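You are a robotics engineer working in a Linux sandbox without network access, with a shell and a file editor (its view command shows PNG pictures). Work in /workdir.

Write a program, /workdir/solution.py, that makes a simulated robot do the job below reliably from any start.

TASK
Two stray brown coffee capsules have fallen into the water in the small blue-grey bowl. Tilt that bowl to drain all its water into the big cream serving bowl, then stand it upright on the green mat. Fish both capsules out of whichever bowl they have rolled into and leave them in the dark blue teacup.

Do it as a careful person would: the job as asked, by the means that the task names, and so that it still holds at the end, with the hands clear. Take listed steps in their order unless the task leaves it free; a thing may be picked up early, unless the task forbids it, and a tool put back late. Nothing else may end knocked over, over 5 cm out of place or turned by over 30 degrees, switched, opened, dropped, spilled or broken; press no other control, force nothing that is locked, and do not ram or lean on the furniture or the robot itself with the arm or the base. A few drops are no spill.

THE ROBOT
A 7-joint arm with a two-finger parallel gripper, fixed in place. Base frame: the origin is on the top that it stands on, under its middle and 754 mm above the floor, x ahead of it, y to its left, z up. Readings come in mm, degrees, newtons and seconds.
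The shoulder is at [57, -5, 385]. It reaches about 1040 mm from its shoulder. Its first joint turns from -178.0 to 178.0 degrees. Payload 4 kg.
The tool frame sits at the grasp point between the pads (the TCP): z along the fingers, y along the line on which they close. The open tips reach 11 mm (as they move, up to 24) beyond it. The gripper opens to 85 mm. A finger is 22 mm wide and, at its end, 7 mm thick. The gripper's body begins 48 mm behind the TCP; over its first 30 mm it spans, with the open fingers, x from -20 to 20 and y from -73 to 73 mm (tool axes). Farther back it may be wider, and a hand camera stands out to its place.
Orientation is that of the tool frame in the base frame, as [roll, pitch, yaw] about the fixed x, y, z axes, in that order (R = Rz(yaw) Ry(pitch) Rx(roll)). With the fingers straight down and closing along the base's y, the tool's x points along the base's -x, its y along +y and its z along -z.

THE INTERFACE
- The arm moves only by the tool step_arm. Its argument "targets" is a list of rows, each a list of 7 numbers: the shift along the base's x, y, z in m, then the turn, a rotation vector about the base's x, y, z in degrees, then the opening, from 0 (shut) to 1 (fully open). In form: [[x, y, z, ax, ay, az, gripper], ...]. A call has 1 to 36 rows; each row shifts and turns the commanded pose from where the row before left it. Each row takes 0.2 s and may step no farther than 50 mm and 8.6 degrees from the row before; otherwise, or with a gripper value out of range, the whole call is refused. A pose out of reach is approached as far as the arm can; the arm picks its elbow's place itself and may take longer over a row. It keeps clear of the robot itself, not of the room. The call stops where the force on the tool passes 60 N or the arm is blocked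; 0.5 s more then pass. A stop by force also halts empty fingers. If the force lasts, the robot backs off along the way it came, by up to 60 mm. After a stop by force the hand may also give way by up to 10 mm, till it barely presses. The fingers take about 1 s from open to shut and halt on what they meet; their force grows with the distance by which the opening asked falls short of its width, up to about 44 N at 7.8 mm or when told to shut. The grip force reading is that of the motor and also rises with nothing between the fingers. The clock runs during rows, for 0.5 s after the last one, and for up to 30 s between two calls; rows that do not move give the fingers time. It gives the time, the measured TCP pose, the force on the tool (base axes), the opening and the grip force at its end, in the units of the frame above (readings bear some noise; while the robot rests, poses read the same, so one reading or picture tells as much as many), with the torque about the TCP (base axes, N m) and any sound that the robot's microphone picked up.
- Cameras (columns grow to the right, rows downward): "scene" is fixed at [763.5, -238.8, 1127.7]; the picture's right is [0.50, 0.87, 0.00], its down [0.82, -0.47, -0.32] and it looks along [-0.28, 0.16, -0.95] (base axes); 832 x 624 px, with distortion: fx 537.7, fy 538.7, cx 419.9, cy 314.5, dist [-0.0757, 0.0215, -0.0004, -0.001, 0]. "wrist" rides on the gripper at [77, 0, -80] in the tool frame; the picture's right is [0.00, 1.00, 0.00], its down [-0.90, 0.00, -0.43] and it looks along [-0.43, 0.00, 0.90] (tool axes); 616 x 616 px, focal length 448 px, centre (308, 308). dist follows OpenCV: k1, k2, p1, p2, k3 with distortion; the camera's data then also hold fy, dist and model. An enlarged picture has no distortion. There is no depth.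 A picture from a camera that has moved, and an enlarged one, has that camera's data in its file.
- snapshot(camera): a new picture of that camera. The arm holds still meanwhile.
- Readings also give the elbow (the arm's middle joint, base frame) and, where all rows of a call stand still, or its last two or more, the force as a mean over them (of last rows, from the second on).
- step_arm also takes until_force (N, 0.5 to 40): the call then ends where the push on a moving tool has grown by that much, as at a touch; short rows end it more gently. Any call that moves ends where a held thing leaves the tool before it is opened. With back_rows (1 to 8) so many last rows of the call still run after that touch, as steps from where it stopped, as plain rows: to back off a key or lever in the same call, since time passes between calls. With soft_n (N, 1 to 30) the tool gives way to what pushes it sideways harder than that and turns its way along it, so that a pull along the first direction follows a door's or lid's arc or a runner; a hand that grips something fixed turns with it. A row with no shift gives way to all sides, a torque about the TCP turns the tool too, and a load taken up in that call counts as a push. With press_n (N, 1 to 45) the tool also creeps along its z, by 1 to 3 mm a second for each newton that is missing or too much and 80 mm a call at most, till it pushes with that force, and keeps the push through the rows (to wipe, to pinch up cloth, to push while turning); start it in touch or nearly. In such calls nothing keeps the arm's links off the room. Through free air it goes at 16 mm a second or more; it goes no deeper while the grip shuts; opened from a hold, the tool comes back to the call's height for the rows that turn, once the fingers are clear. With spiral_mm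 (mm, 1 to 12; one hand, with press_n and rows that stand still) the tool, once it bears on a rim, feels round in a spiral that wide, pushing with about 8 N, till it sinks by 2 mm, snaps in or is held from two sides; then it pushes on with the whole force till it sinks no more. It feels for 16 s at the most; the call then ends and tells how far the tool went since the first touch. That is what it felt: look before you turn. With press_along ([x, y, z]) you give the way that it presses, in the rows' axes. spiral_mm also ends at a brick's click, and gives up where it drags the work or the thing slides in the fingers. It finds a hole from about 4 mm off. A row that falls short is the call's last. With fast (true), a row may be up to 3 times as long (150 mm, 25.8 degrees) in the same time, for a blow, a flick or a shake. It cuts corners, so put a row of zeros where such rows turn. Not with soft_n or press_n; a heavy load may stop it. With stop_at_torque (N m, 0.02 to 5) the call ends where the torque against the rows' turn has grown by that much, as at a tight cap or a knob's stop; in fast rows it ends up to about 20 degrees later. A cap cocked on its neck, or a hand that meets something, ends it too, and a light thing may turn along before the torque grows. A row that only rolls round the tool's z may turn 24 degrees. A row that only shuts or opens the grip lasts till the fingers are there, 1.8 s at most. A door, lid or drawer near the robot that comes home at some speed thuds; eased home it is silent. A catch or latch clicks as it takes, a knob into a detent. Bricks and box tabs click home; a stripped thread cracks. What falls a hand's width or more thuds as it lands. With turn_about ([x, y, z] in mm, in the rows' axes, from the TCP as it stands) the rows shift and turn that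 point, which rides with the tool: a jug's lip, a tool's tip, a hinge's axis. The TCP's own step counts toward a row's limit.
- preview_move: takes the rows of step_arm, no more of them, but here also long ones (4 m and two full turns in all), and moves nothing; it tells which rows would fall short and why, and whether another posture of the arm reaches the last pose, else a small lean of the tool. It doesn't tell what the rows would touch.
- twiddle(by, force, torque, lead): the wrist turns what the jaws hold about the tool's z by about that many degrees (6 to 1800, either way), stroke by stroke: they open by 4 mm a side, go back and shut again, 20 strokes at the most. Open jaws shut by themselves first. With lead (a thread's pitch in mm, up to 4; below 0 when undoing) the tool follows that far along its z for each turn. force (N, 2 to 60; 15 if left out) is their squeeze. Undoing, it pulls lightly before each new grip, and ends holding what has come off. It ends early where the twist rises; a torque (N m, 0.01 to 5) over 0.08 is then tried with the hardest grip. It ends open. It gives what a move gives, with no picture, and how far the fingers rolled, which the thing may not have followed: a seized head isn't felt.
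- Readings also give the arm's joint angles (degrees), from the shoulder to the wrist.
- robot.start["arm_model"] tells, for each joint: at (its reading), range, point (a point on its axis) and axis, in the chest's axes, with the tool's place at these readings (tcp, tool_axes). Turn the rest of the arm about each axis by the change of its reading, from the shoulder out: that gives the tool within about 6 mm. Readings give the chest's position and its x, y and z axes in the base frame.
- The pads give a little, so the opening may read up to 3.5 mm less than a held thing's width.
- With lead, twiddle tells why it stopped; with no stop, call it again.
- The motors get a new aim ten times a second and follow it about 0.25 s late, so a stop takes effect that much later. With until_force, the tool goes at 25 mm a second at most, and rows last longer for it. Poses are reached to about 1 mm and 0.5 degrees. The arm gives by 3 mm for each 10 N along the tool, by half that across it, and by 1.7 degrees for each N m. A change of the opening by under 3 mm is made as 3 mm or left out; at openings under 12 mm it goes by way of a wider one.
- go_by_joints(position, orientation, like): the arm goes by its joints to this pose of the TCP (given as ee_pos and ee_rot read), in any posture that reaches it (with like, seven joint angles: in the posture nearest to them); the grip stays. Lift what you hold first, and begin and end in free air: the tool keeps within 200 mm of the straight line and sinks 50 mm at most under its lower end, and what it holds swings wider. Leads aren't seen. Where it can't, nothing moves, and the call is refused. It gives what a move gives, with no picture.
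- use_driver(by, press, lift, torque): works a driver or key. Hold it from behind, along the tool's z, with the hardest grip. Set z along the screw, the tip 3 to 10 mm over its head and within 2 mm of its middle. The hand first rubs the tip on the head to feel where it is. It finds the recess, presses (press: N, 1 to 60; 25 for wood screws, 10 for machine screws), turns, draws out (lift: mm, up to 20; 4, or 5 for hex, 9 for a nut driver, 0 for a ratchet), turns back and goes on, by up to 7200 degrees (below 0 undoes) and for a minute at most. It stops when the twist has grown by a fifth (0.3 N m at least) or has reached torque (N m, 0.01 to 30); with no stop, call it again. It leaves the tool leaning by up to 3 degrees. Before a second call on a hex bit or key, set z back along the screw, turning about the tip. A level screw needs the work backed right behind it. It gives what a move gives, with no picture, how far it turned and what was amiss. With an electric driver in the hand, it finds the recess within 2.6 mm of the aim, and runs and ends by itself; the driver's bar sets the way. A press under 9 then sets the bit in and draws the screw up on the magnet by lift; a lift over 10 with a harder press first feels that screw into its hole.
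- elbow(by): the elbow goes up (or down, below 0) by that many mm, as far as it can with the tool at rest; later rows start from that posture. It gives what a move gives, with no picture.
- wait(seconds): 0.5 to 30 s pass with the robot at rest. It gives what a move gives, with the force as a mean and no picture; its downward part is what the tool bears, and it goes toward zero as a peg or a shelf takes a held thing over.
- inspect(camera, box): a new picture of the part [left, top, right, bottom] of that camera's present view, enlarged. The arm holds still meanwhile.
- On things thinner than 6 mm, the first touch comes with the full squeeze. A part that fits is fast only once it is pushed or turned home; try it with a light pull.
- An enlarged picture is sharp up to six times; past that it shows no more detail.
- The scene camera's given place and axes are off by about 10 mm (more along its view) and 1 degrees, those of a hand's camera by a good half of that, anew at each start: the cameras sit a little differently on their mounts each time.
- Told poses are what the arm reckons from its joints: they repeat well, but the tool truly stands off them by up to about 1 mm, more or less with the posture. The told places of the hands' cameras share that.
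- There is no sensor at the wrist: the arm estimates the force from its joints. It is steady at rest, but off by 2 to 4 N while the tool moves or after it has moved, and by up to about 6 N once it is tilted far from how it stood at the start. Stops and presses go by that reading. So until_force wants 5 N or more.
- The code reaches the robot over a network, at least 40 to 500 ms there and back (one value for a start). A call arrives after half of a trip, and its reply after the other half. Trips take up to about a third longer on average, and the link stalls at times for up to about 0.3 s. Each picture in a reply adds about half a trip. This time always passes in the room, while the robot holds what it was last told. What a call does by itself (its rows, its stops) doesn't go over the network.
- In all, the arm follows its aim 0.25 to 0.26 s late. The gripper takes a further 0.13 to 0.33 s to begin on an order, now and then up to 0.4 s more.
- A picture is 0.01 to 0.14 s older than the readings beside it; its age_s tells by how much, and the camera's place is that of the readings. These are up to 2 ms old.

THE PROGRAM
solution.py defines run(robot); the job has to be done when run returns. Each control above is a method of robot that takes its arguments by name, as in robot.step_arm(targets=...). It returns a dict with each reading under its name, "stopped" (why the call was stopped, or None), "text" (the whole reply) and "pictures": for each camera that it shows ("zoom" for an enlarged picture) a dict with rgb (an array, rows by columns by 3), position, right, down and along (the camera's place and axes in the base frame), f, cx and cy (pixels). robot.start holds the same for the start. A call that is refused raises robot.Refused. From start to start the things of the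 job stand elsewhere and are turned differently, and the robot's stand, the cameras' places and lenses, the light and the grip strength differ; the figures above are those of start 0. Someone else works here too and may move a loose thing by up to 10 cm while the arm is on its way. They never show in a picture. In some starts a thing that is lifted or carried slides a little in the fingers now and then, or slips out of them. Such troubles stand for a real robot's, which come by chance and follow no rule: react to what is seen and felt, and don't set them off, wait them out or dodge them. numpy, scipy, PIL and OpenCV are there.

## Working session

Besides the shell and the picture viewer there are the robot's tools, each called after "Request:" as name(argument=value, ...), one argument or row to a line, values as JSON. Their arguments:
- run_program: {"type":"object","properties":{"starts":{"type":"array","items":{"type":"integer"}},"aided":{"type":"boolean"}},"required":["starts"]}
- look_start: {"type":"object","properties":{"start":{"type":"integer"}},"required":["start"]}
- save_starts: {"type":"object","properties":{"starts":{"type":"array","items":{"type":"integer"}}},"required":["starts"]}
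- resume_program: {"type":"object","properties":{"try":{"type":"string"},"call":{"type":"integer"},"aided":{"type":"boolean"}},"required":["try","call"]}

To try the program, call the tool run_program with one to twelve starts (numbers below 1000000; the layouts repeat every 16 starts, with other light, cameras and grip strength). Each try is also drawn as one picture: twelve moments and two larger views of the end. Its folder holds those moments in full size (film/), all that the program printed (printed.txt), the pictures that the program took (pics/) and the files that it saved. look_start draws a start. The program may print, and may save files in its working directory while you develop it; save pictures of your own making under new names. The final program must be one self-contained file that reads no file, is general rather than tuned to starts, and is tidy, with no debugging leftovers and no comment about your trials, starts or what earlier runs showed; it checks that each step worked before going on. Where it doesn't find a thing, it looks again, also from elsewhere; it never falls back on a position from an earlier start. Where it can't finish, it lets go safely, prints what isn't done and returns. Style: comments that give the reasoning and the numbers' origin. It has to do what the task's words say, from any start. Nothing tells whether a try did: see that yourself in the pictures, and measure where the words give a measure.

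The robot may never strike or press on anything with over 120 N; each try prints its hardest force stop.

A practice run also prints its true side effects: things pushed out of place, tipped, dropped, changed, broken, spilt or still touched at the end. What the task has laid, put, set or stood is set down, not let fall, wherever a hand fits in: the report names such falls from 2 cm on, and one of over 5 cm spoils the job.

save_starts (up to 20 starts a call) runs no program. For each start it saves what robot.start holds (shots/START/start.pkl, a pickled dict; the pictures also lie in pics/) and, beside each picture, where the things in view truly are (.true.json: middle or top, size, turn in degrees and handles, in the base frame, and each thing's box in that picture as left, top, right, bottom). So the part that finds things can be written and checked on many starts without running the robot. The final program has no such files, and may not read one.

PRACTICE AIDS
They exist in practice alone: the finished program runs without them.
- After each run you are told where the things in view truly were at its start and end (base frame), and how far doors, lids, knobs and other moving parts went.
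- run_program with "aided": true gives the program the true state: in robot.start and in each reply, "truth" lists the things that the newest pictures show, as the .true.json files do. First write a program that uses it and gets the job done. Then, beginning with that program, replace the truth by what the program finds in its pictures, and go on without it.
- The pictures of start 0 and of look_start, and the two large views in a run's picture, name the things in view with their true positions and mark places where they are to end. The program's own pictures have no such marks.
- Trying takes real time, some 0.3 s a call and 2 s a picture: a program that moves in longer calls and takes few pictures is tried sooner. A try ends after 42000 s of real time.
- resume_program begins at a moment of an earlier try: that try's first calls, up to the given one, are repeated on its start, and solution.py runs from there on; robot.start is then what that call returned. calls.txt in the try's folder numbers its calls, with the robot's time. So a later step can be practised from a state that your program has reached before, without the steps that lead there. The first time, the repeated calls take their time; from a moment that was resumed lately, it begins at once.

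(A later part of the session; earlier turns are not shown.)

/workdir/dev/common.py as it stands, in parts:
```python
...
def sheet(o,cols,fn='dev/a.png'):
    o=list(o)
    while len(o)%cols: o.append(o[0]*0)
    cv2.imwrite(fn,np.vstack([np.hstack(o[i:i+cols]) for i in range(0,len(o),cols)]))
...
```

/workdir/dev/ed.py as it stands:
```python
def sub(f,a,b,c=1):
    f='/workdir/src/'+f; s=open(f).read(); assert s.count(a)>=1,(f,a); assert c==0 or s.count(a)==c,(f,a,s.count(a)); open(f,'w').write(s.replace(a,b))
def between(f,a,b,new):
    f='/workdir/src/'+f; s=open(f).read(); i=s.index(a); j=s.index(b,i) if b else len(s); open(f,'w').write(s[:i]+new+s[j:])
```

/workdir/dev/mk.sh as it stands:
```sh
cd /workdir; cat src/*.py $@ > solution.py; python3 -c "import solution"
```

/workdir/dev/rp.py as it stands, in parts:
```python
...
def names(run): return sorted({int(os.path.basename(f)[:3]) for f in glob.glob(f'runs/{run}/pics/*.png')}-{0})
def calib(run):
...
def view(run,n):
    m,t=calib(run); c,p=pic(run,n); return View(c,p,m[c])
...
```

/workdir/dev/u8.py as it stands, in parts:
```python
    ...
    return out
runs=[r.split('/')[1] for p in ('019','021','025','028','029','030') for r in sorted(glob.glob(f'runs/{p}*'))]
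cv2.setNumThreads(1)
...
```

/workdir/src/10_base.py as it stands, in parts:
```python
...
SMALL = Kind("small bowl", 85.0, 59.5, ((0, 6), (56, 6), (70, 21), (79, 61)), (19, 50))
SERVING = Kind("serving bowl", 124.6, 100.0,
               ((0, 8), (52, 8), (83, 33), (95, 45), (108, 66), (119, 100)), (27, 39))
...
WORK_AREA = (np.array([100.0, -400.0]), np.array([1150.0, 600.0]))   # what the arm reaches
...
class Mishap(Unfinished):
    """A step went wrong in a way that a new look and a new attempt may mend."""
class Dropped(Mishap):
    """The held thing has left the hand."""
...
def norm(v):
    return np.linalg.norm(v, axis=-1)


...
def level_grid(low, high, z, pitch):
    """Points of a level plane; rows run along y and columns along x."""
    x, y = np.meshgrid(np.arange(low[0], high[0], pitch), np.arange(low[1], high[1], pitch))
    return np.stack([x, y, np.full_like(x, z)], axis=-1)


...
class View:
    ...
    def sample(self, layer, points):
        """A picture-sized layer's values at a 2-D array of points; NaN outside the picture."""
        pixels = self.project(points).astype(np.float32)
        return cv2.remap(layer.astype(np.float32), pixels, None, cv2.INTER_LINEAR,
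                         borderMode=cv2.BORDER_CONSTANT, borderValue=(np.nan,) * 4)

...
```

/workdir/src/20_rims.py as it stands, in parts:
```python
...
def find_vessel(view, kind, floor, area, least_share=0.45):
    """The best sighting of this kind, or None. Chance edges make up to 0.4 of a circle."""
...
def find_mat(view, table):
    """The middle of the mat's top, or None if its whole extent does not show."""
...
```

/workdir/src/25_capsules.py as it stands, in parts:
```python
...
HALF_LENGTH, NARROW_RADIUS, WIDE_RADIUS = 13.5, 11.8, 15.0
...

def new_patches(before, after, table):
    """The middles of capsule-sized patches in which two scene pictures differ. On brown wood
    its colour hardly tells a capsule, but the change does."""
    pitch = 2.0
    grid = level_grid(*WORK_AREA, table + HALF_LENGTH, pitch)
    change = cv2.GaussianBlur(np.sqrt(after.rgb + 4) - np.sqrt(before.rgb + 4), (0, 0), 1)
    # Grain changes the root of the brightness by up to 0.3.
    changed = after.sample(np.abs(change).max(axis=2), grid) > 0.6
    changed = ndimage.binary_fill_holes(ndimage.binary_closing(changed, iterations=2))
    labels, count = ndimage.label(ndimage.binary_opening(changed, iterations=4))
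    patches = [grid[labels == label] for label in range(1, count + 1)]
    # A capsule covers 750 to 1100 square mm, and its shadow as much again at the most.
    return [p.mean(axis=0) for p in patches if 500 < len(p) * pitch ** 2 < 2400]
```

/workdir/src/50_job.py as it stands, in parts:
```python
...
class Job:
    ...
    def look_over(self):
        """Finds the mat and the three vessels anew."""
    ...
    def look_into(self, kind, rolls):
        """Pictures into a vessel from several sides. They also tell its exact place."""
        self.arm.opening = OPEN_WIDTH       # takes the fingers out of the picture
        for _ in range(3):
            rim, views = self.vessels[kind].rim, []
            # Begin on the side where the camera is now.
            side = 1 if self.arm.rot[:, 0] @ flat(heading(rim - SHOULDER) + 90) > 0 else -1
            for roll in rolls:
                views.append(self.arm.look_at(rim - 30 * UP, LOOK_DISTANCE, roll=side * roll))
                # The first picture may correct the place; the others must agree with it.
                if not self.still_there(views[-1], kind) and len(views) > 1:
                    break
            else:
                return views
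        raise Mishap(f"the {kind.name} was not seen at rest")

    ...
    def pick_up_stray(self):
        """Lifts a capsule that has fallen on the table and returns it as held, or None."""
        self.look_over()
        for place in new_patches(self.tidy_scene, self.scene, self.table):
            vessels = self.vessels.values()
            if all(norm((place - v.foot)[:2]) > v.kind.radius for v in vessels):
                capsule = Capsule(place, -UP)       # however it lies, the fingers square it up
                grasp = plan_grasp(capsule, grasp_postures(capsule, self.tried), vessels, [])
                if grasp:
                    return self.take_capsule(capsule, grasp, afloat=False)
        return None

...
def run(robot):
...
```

View /workdir/dev/a.png

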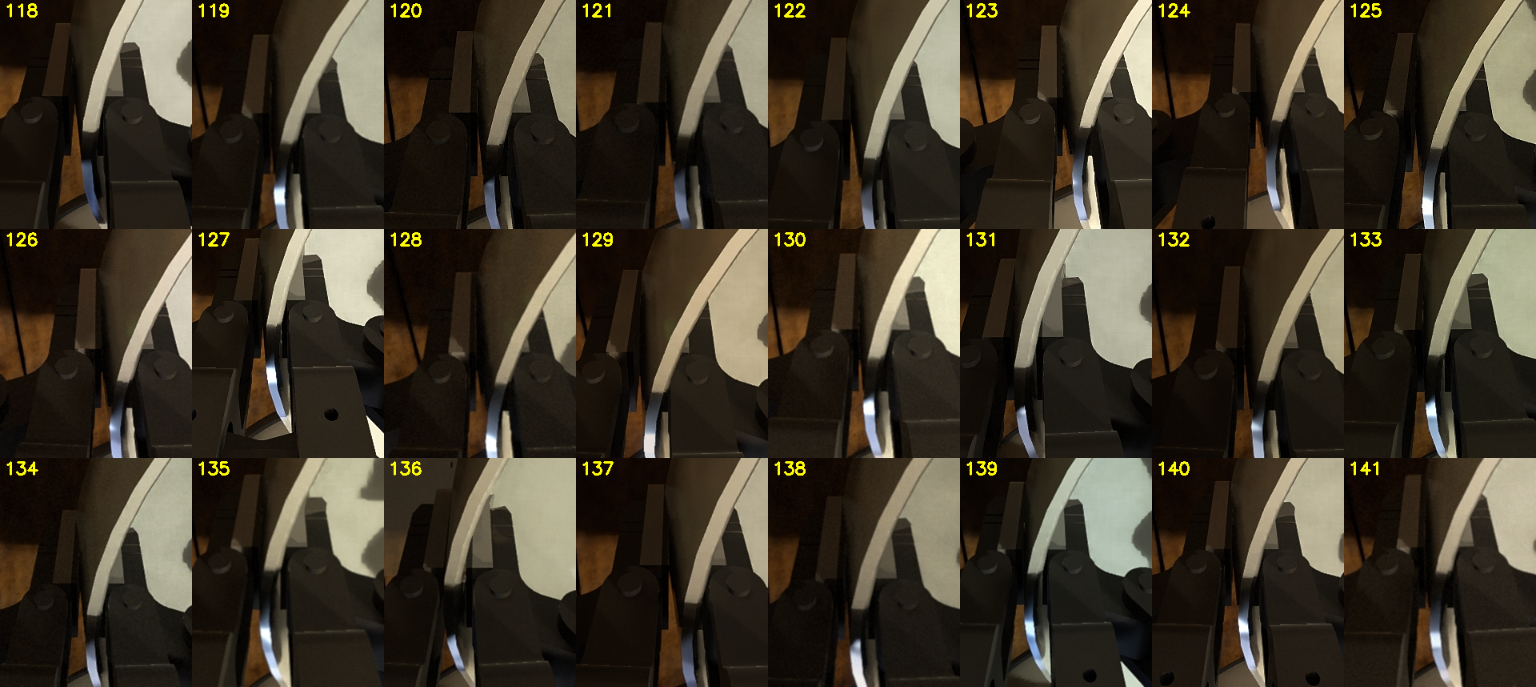

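```bash
cd /workdir && ls -d runs/*_start8 runs/*_start9 runs/*_start10; grep -A10 "^def planned_hold" runs/025_start117/solution.py; for r in runs/*_start8; do echo == $r; ls $r | tr '\n' ' '; grep -A9 "^def planned_hold" $r/solution.py | tail -5;  [ -f $r/log.txt ] && sed -n 30,48p $r/log.txt | cut -c1-230; head -c 600 $r/printed.txt; done 2>/dev/null | head -70; cat dev/mkresume2.py; cat dev/resume.py | cut -c1-200 | head -30
```

```text
runs/005_start8
runs/005_start9
runs/006_start8
runs/007_start8
runs/013_start10
runs/016_start9
runs/027_start10
runs/027_start8
runs/027_start9
def planned_hold():
    """The wall pinched a quarter turn from the lip, so that no water runs over the hand and
    the camera ends up on top. The wall leans by 13.5 and tops out 81 from the middle. The
    tips go 38 down it, nearly all of its straight part, against the water's leverage."""
    rot = turn("z", 180) @ turn("x", -13.5) @ HAND_DOWN
    tcp = np.array([0.0, -81.0, 0.0]) + (38 - tip_reach(5)) * rot[:, 2]
    return Hold(-rot.T @ tcp, rot.T)


def bowl_grasp(bowl, others):
    """The tool pose to take the bowl: on its left as the robot sees it, or as near that as
== runs/005_start8
calls.txt film film.png log.pkl pics printed.txt solution.py STOP t 56.1 [436.5, 112.0, 178.5] [166.8, -0.2, -0.2] F [0.7, 0.0, 0.2] T [0.02, 0.16, 0.16] w 0.0 19.8 q [19.3, 34.3, -9.3, 110.1, 24.5, 44.8, -46.3] stopped in row 10: the held thing left the tool; the commanded pose is now the measured one 
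q84 [-67.9, 119.6, -86.8, 103.5, 56.1, 21.6, 65.4] [188.1, -345.9, 183.1]
== runs/006_start8
calls.txt film film.png pics printed.txt solution.py 54.2 [435.4, 112.5, 72.8] -7.8 3.9 23.8 [([430.0, 33.0, 50.0], 0.0, 1)] None
55.1 [435.5, 112.7, 83.1] -7.5 3.9 23.3 [([430.0, 33.0, 59.0], 0.0, 1)] None
55.9 [436.3, 113.1, 92.9] -7.8 3.9 24.0 [([431.0, 34.0, 70.0], 0.0, 1)] None
56.8 [435.9, 113.1, 102.7] -7.4 3.9 23.9 [([431.0, 34.0, 79.0], 0.0, 1)] None
58.5 [436.2, 111.7, 112.6] -8.0 3.9 23.8 [([431.0, 32.0, 89.0], 0.0, 1)] None
59.2 [436.0, 111.6, 122.9] -6.9 3.9 23.8 [([431.0, 32.0, 99.0], 0.0, 1)] None
60.0 [436.1, 111.9, 132.5] -7.8 3.9 23.8 [([431.0, 33.0, 109.0], 0.0, 1)] None
60.7 [435.9, 111.9, 142.5] -7.1 3.9 23.7 [([431.0, 33.0,== runs/007_start8
calls.txt film film.png pics printed.txt solution.py x_deep.png x_deep1.png 51.0 [436.4, 110.1, 38.0] [166.4, 0.0, 0.3] 1.3 34.5 0.1 [([437.0, 33.0, 25.0], 4.0, 0)] None
52.5 [438.0, 109.7, 38.1] [166.4, 0.0, 0.6] 0.3 3.9 24.1 [([434.0, 32.0, 25.0], 1.0, 0)] None
54.9 [436.8, 109.8, 53.3] [166.9, 0.1, 0.2] -7.3 3.9 24.1 [([432.0, 32.0, 38.0], 0.0, 1)] None
56.2 [436.7, 109.8, 81.5] [166.9, 0.1, 0.2] -8.0 3.9 24.6 [([432.0, 32.0, 67.0], 0.0, 1)] None
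57.3 [436.6, 109.4, 109.1] [166.9, 0.1, 0.2] -7.4 3.9 23.8 [([432.0, 32.0, 94.0], 0.0, 1)] None
58.6 [436.5, 109.6, 137.3] [166.9, 0.1, 0.2] -7.5 3.9 23.5 [([432.0, 32.0, 122.0], 0.0, 1)] None
STOP t 59.8 [436.6, 109.3, 16== runs/027_start8
calls.txt film film.png log.pkl log.txt pics printed.txt solution.py     rot = turn("z", 180) @ turn("x", -20) @ HAND_DOWN
    tcp = np.array([0.0, -68.0, -44.0]) - rot @ PINCH
    return Hold(-rot.T @ tcp, rot.T)


30 take_bowl<move_bowl cpu2.0 step 13 t54 [427.9 132.2 180. ] [160   0   5] F[ 0.3 -0.1  0.1] ask34 w34.5 f0.0 q[ 26  36 -10 108  31  50 -53]  
31 take_bowl<move_bowl cpu0.0 step 3 t55 [427.9 131.8  98.3] [160   0   5] F[ 0.2 -1.7  1.1] ask34 w34.5 f0.1 q[ 29  46  -7 110  36  40 -60]  
32 take_bowl<move_bowl cpu0.0 PIC#10 wrist washing[437,33,25]/0 serving[690,39,45]/0 coffee [456,34,32]/64 teacup[756,263,26]/0 coffee [417,31,32]/63
33 take_bowl<move_bowl cpu0.1 step 6 t59 [429.5 108.4  32.5] [160   0   5] F[-0.3 -1.2  1.1] ask34 w34.5 f0.0 q[ 30  55  -1 111  41  29 -64]  
34 take_bowl<move_bowl cpu0.0 step 1 t61 [429.2 108.7  32.3] [160   0   5] F[-0.8 -1.5  0.2] ask0 w6.3 f26.7 q[ 30  54  -1 112  41  29 -64]  
35 take_bowl<move_bowl cpu0.0 step 6 t63 [429.6 108.9  47.4] [160   0   5] F[ 0.7 -1.2 -6.6] ask0 w6.9 f26.7 q[ 29  53  -2 112  40  31 -63]  
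36 take_bowl<move_bowl cpu0.0 step 10 t65 [429.4 108.3 163.6] [161   0   5] F[ 1.  -0.8 -7.7] ask0 w4.5 f24.2 q[ 23  37 -10 111  33  46 -53]  
37 check_hold<take_bowl cpu0.0 PIC#11 scene washing[438,31,157]/4 serving[690,39,45]/0 coffee [466,11,157]/61 teacup[756,263,26]/0 coffee [409,-4,158]/62 teacup[483,367,26]/0
38 check_hold<take_bowl cpu0.0 PIC#12 wrist washing[438,31,157]/4 serving[690,39,45]/0 coffee [466,11,157]/61 teacup[756,263,26]/0 coffee [408,-6,157]/61 teacup[483,367,26]/0
39 tilt_bowl<line_up cpu0.5 step 22 t71 [642.8 132.6 168.9] [162  -2  69] F[-0.3 -1.3 -7.2] ask0 w4.5 f24.2 q[  1  48 -28  90  50  41  13]  
40 check_hold<line_up cpu0.0 PIC#13 scene washing[715,106,160]/3 serving[690,39,45]/0 coffee [754,123,162]/65 teacup[756,263,26]/0 coffee [732,60,160]/66 teacup[483,367,26]/0
41 check_hold<line_up cpu0.0 PIC#14 wrist washing[716,106,160]/3 serving[690,39,45]/0 coffee [754,123,160]/64 teacup[756,263,26]/0 coffee [731,60,159]/64 teacup[483,367,26]/0
42 tilt_bowl<drain cpu0.5 step 5 t74 [641.2 133.9 162. ] [163  -8  68] F[ 1.7 -0.9 -7.1] ask0 w4.5 f24.3 q[ -3  48 -29  94  51  33  11]  
43 tilt_bowl<drain cpu0.0 step 8 t76 [640.  132.4 159.5] [163 -18  68] F[ 1.9 -1.5 -5.7] ask0 w4.5 f24.3 q[ -9  47 -30 100  54  19   8]  
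44 tilt_bowl<drain cpu0.0 step 8 t79 [639.6 128.8 156.4] [163 -28  68] F[ 0.6 -0.9 -6.5] ask0 w4.5 f24.6 q[-16  48 -32 106  70   6  -5]  
45 tilt_bowl<drain cpu0.0 step 12 t82 [636.6 117.  148. ] [163 -43  68] F[ 0.7 -1.3 -4.8] ask0 w4.5 f24.6 q[-17  51 -18 112  63 -24   4]  
46 tilt_bowl<drain cpu0.0 step 12 t85 [630.2 102.5 161.4] [163 -58  68] F[ 0.9 -1.5 -4.1] ask0 w4.5 f24.5 q[-27  57 -19 114  69 -40   6]  
47 tilt_bowl<drain cpu0.0 step 12 t89 [622.7  85.5 171.1] [164 -73  67] F[ 0.1 -3.1 -4.5] ask0 w4.5 f23.7 q[-36  67 -21 112  78 -54   6]  
48 tilt_bowl<drain cpu0.0 step 14 t92 [613.6  62.9 176.9] [-122  -89   -7] F[ 1.8 -3.4 -2.4] ask0 w4.5 f24.1 q[-43  79 -23 105  88 -68   3]  
exec(open('dev/rp.py').read())
m,t=calib(sys.argv[1])
open('dev/resume.py','w').write(f'''
def _survey(self):
    self.arm.mounts={{k:np.array(v) for k,v in { {k:v.tolist() for k,v in m.items()} }.items()}}; self.table={float(t)}
    self.drained=True; self.arm.opening=self.arm.width
    self.look_over(); self.tidy_scene=self.scene
Job.survey=_survey
''')

def _survey(self):
    self.arm.mounts={k:np.array(v) for k,v in {'wrist': [-3.282060855677452, 4.694806026580024, 0.5950631315638133, 0.017033687107309934, 0.16583017389231122, -0.4144545206045867], 'scene': [-7.685246
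    self.drained=True; self.arm.opening=self.arm.width
    self.look_over(); self.tidy_scene=self.scene
Job.survey=_survey
```

```bash
cd /workdir && cat > dev/u14.py <<'E'
# change of the table between the parked pictures before and after the pouring
exec(open('dev/rp.py').read())
from multiprocessing import Pool
def one(run):
    m,t=calib(run); N=names(run); cams={n:('scene' if glob.glob(f'runs/{run}/pics/{n:03d}_scene.png') else 'wrist') for n in N}
    parked=[n for n in N if cams[n]=='scene' and n+1 not in cams]
    before=view(run,parked[1]); b0=find_vessel(before,SMALL,t).vessel; mat=find_mat(before,t)
    for n in parked[2:]:
        after=view(run,n); b1=find_vessel(after,SMALL,t)
        if b1 and norm(b1.vessel.foot-mat)<40: break
    sv=find_vessel(after,SERVING,t).vessel
    grid = level_grid(*WORK_AREA, t + HALF_LENGTH, 2.)
    change = cv2.GaussianBlur(np.sqrt(after.rgb + 4) - np.sqrt(before.rgb + 4), (0, 0), 1)
    changed = after.sample(np.abs(change).max(axis=2), grid) > 0.6
    changed = ndimage.binary_fill_holes(ndimage.binary_closing(changed, iterations=2))
    changed=ndimage.binary_opening(changed, iterations=4)
    free=np.all([norm((grid-v.foot)[...,:2])>v.kind.radius+60 for v in (b0,b1.vessel,sv)],axis=0)
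    im=np.dstack([changed*255,(changed&~free)*255,~free*80]).astype('u1'); im=cv2.resize(im,(200,190),interpolation=cv2.INTER_AREA); cv2.putText(im,run[-3:],(3,16),0,.6,(0,255,255),2)
    return run,int(4*np.sum(changed&free)),im
runs=[r.split('/')[1] for p in ('019','021','025','028','029','030','031') for r in sorted(glob.glob(f'runs/{p}*'))]+['027_start8']
cv2.setNumThreads(1)
R=Pool(2).map(one,runs,1)
print([(r[0][-3:],r[1]) for r in R]); sheet([r[2] for r in R],9)
E
OMP_NUM_THREADS=1 timeout 570 python3 dev/u14.py
```

```text
[('100', 0), ('101', 0), ('102', 0), ('103', 0), ('104', 0), ('105', 0), ('106', 376), ('107', 0), ('108', 0), ('109', 0), ('110', 0), ('111', 31180), ('112', 0), ('113', 0), ('114', 776), ('115', 0), ('116', 0), ('117', 2592), ('118', 0), ('119', 0), ('120', 1276), ('121', 0), ('122', 0), ('123', 0), ('124', 0), ('125', 1888), ('126', 1476), ('127', 1632), ('128', 13520), ('129', 448), ('130', 1308), ('131', 0), ('132', 0), ('133', 0), ('134', 0), ('135', 0), ('136', 13900), ('137', 0), ('138', 0), ('139', 0), ('140', 0), ('141', 0), ('rt8', 30868)]
```

View /workdir/dev/a.png

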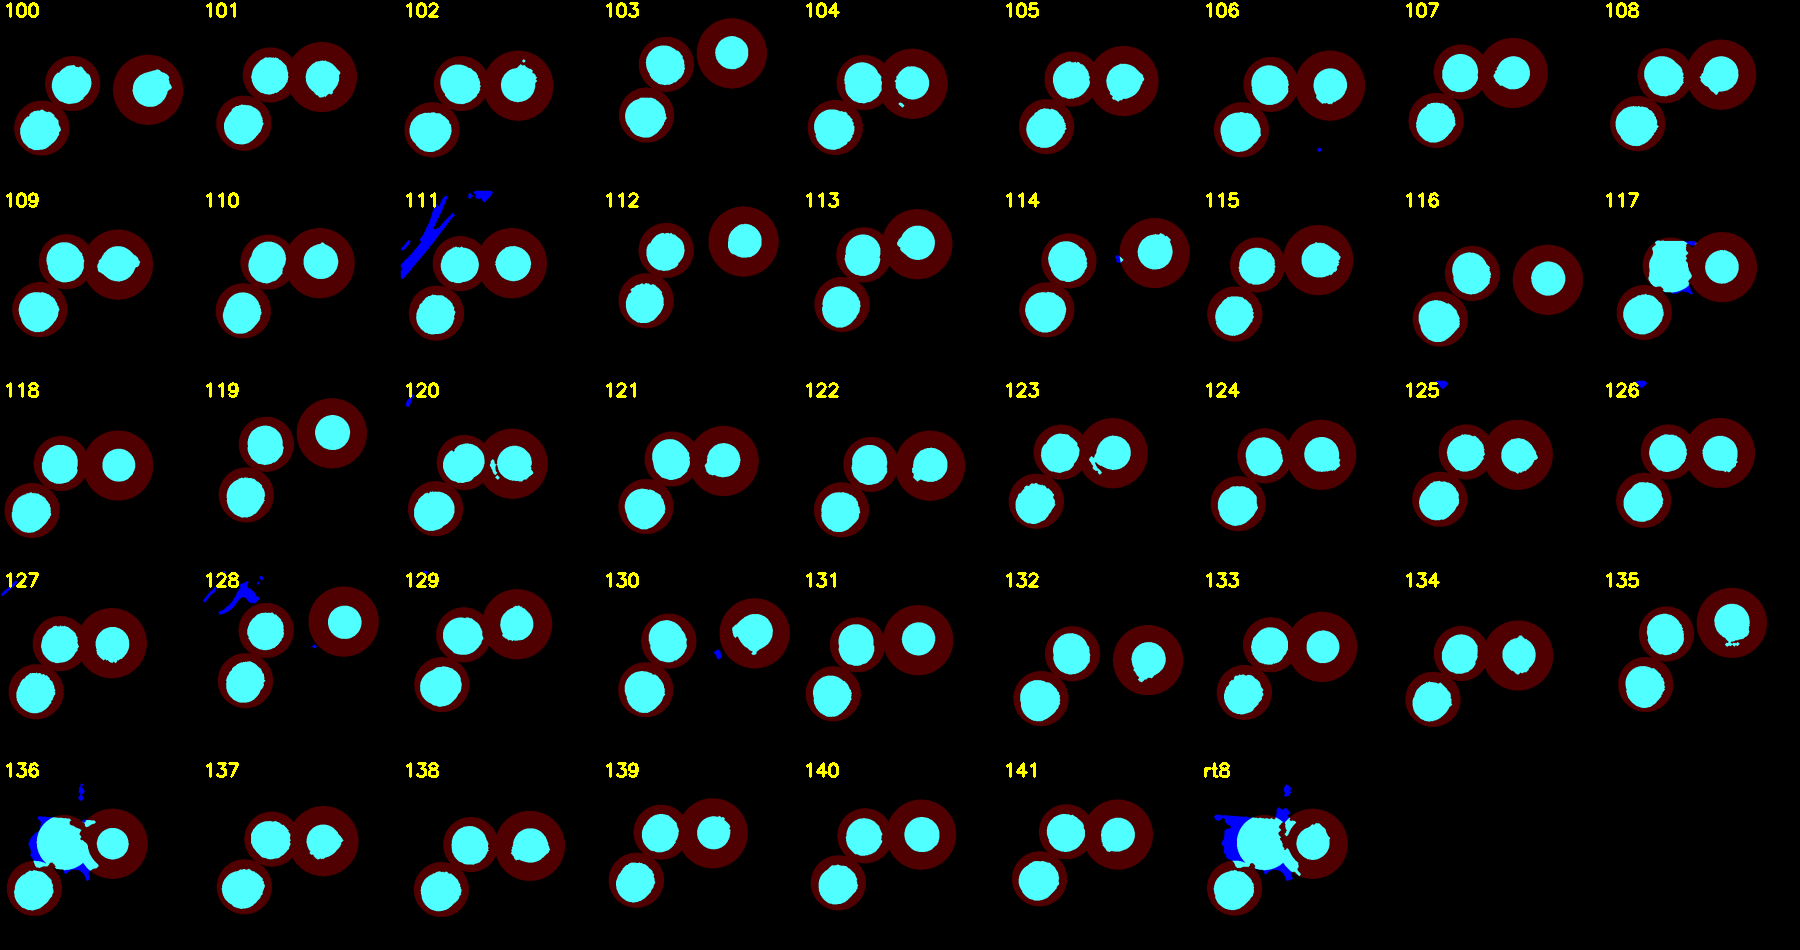

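```bash
cd /workdir && python3 - <<'E'
exec(open('dev/ed.py').read())
sub('25_capsules.py','''def new_patches(before, after, table):
    """The middles of capsule-sized patches in which two scene pictures differ. On brown wood
    its colour hardly tells a capsule, but the change does."""''','''def new_patches(before, after, table):
    """The middle and area (square mm) of each patch in which two scene pictures differ. On
    brown wood colour hardly tells a capsule or a puddle, but the change does."""''')
sub('25_capsules.py','''    # A capsule covers 750 to 1100 square mm, and its shadow as much again at the most.
    return [p.mean(axis=0) for p in patches if 500 < len(p) * pitch ** 2 < 2400]
''','''    return [(p.mean(axis=0), len(p) * pitch ** 2) for p in patches]
''')
sub('50_job.py','''        for place in new_patches(self.tidy_scene, self.scene, self.table):
            vessels = self.vessels.values()
            if all(norm((place - v.foot)[:2]) > v.kind.radius for v in vessels):
''','''        vessels = self.vessels.values()
        for place, area in new_patches(self.tidy_scene, self.scene, self.table):
            outside = all(norm((place - v.foot)[:2]) > v.kind.radius for v in vessels)
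            # A capsule covers 750 to 1100 square mm, and its shadow as much again at the most.
            if outside and 500 < area < 2400:
''')
s=open('dev/u14.py').read()
i=s.index("    sv=find_vessel"); j=s.index("runs=[")
s=s[:i]+"    return run,[(int(a),int(norm(p-b0.foot))) for p,a in new_patches(before,after,t) if norm(p-b0.foot)<200 and a>9000]\n"+s[j:]
s=s.replace("; sheet([r[2] for r in R],9)","")
open('dev/u15.py','w').write(s)
E
OMP_NUM_THREADS=1 timeout 570 python3 dev/u15.py; grep -n "Dropped" src/*.py
```

```text
[('100', [(32116, 16)]), ('101', [(29576, 14)]), ('102', [(33800, 15)]), ('103', [(32980, 15)]), ('104', [(33596, 15)]), ('105', [(29888, 14)]), ('106', [(32236, 15)]), ('107', [(30092, 15)]), ('108', [(33816, 15)]), ('109', [(32792, 15)]), ('110', [(33316, 14)]), ('111', [(29912, 15)]), ('112', [(30928, 15)]), ('113', [(33032, 14)]), ('114', [(33780, 15)]), ('115', [(29180, 15)]), ('116', [(34828, 15)]), ('117', [(52308, 16)]), ('118', [(30944, 15)]), ('119', [(30988, 15)]), ('120', [(34116, 14)]), ('121', [(33364, 15)]), ('122', [(31756, 15)]), ('123', [(31668, 15)]), ('124', [(31108, 15)]), ('125', [(30008, 14)]), ('126', [(30476, 14)]), ('127', [(29964, 14)]), ('128', [(29936, 14)]), ('129', [(32460, 15)]), ('130', [(34476, 15)]), ('131', [(33188, 15)]), ('132', [(33660, 15)]), ('133', [(29680, 15)]), ('134', [(31044, 15)]), ('135', [(33416, 15)]), ('136', [(73308, 32)]), ('137', [(33044, 15)]), ('138', [(31052, 15)]), ('139', [(30216, 15)]), ('140', [(29528, 15)]), ('141', [(31460, 14)]), ('rt8', [(96136, 29)])]
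src/10_base.py:105:class Dropped(Mishap):
src/40_arm.py:67:                raise Dropped("it slipped out of the fingers")
src/50_job.py:45:                if isinstance(mishap, Dropped) and not self.drained:
```

```bash
cd /workdir && python3 - <<'E'
exec(open('dev/ed.py').read())
sub('10_base.py','''class Dropped(Mishap):
    """The held thing has left the hand."""


''','')
sub('40_arm.py','raise Dropped(','raise Mishap(')
sub('50_job.py','''                if isinstance(mishap, Dropped) and not self.drained:
                    print("Its water may have been spilt, and a spill is not made good.")
''','')
sub('50_job.py','''        self.look_over()
        self.tidy_scene = self.scene

''','''        self.look_over()
        self.check_table()
        self.tidy_scene = self.scene

    def check_table(self):
        """Tells of a puddle where the bowl was lifted. It can't be mended, so the job goes on."""
        # The bowl and its shadow leave a patch of up to 35000 square mm; a puddle widens that.
        if any(area > 43000 and norm(place - self.bare_spot) < 2 * SMALL.radius
               for place, area in new_patches(self.tidy_scene, self.scene, self.table)):
            print("The table looks wet. Not done: getting all the water into the serving bowl.")

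''')
E
sh dev/mk.sh && cp solution.py dev/solution_v6.py && diff dev/solution_v5.py solution.py; awk 'length>100' solution.py; python3 -m pyflakes solution.py 2>&1 | head; grep -n "tidy_scene" solution.py
```

```text
105,108d104
< class Dropped(Mishap):
<     """The held thing has left the hand."""
< 
< 
591,592c587,588
<     """The middles of capsule-sized patches in which two scene pictures differ. On brown wood
<     its colour hardly tells a capsule, but the change does."""
---
>     """The middle and area (square mm) of each patch in which two scene pictures differ. On
>     brown wood colour hardly tells a capsule or a puddle, but the change does."""
601,602c597
<     # A capsule covers 750 to 1100 square mm, and its shadow as much again at the most.
<     return [p.mean(axis=0) for p in patches if 500 < len(p) * pitch ** 2 < 2400]
---
>     return [(p.mean(axis=0), len(p) * pitch ** 2) for p in patches]
871c866
<                 raise Dropped("it slipped out of the fingers")
---
>                 raise Mishap("it slipped out of the fingers")
974,975d968
<                 if isinstance(mishap, Dropped) and not self.drained:
<                     print("Its water may have been spilt, and a spill is not made good.")
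1168a1162
>         self.check_table()
1170a1165,1171
>     def check_table(self):
>         """Tells of a puddle where the bowl was lifted. It can't be mended, so the job goes on."""
>         # The bowl and its shadow leave a patch of up to 35000 square mm; a puddle widens that.
>         if any(area > 43000 and norm(place - self.bare_spot) < 2 * SMALL.radius
>                for place, area in new_patches(self.tidy_scene, self.scene, self.table)):
>             print("The table looks wet. Not done: getting all the water into the serving bowl.")
> 
1208,1210c1209,1213
<         for place in new_patches(self.tidy_scene, self.scene, self.table):
<             vessels = self.vessels.values()
<             if all(norm((place - v.foot)[:2]) > v.kind.radius for v in vessels):
---
>         vessels = self.vessels.values()
>         for place, area in new_patches(self.tidy_scene, self.scene, self.table):
>             outside = all(norm((place - v.foot)[:2]) > v.kind.radius for v in vessels)
>             # A capsule covers 750 to 1100 square mm, and its shadow as much again at the most.
>             if outside and 500 < area < 2400:
python3.13: No module named pyflakes
939:        self.tidy_scene = None  # such a picture from before any capsule was carried
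1036:                    self.tidy_scene, self.bare_spot = self.scene, self.vessels[SMALL].foot
1163:        self.tidy_scene = self.scene
1169:               for place, area in new_patches(self.tidy_scene, self.scene, self.table)):
1210:        for place, area in new_patches(self.tidy_scene, self.scene, self.table):
```

Request:
run_program(
  starts=[132,136],
  aided=true,
)

```text
start 132: the program ran to its end; ended at 271 s after 149 calls; force stops 0; side effects: none; picture: runs/032_start132/film.png
truly, at the start (base frame, mm): washing-up bowl middle [480.0, 39.0, 23.0], turned 7.0 degrees; serving bowl middle [876.0, 72.0, 42.0], turned 8.0 degrees; table mat top [317.0, 272.0, -2.0], turned 7.0 degrees; coffee capsule middle [500.0, 41.0, 26.0], turned -16.0 degrees; teacup middle [760.0, 252.0, 23.0], turned 6.0 degrees; coffee capsule middle [460.0, 36.0, 26.0], turned -13.0 degrees
truly, at the end (base frame, mm): washing-up bowl middle [316.0, 273.0, 29.0], turned -83.0 degrees; serving bowl middle [876.0, 72.0, 42.0], turned 8.0 degrees; table mat top [317.0, 272.0, -2.0], turned 7.0 degrees; coffee capsule middle [752.0, 258.0, 13.0], turned -10.0 degrees; teacup middle [761.0, 252.0, 23.0], turned 6.0 degrees; coffee capsule middle [742.0, 247.0, 42.0], turned -76.0 degrees
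truly, parts that move: clip jar clasp turns from 0 (shut) to 140 (open) degrees: 0 at the start, 0 to 0 on the way, 0 at the end; clip jar lid turns from 0 (shut) to 215 (open) degrees: -0 at the start, -0 to -0 on the way, -0 at the end

start 136: the program ran to its end; ended at 256 s after 144 calls; force stops 0; side effects: none; picture: runs/032_start136/film.png
truly, at the start (base frame, mm): washing-up bowl middle [437.0, 33.0, 27.0], turned 4.0 degrees; serving bowl middle [690.0, 39.0, 47.0], turned -171.0 degrees; table mat top [284.0, 272.0, 3.0], turned 4.0 degrees; coffee capsule middle [457.0, 34.0, 32.0], turned -18.0 degrees; teacup middle [756.0, 263.0, 28.0], turned 162.0 degrees; coffee capsule middle [417.0, 31.0, 32.0], turned -8.0 degrees; blueberry middle [482.0, 211.0, 7.0], turned 164.0 degrees; redcurrant middle [506.0, 213.0, 6.0], turned -156.0 degrees; redcurrant middle [469.0, 231.0, 6.0], turned 124.0 degrees; blueberry middle [492.0, 232.0, 7.0], turned -116.0 degrees; berry dish middle [492.0, 232.0, 7.0], turned 4.0 degrees; blueberry middle [516.0, 234.0, 7.0], turned 4.0 degrees; blueberry middle [479.0, 252.0, 7.0], turned 84.0 degrees; redcurrant middle [503.0, 254.0, 6.0], turned 44.0 degrees; teaspoon middle [590.0, 265.0, 4.0], turned 94.0 degrees; teacup middle [483.0, 367.0, 28.0], turned -26.0 degrees
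truly, at the end (base frame, mm): washing-up bowl middle [283.0, 274.0, 33.0], turned -79.0 degrees; serving bowl middle [690.0, 39.0, 47.0], turned -171.0 degrees; table mat top [284.0, 272.0, 3.0], turned 4.0 degrees; coffee capsule middle [768.0, 267.0, 19.0], turned 61.0 degrees; teacup middle [756.0, 263.0, 28.0], turned 162.0 degrees; coffee capsule middle [750.0, 253.0, 36.0], turned -77.0 degrees
truly, parts that move: clip jar clasp turns from 0 (shut) to 140 (open) degrees: 0 at the start, 0 to 0 on the way, 0 at the end; clip jar lid turns from 0 (shut) to 215 (open) degrees: -0 at the start, -0 to -0 on the way, -0 at the end
```

```bash
cd /workdir && python3 - <<'E'
exec(open('dev/rp.py').read())
for run in ('031_start136','031_start137'):
    m,t=calib(run); N=names(run); P=[n for n in N if glob.glob(f'runs/{run}/pics/{n:03d}_scene.png') and n+1 not in N]
    j=Job.__new__(Job); j.table=t; j.tidy_scene,j.scene=view(run,P[1]),view(run,P[2]); j.bare_spot=find_vessel(j.tidy_scene,SMALL,t).vessel.foot
    print(run,end=': '); j.check_table(); print()
E
```

```text
031_start136: The table looks wet. Not done: getting all the water into the serving bowl.

031_start137: 
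```

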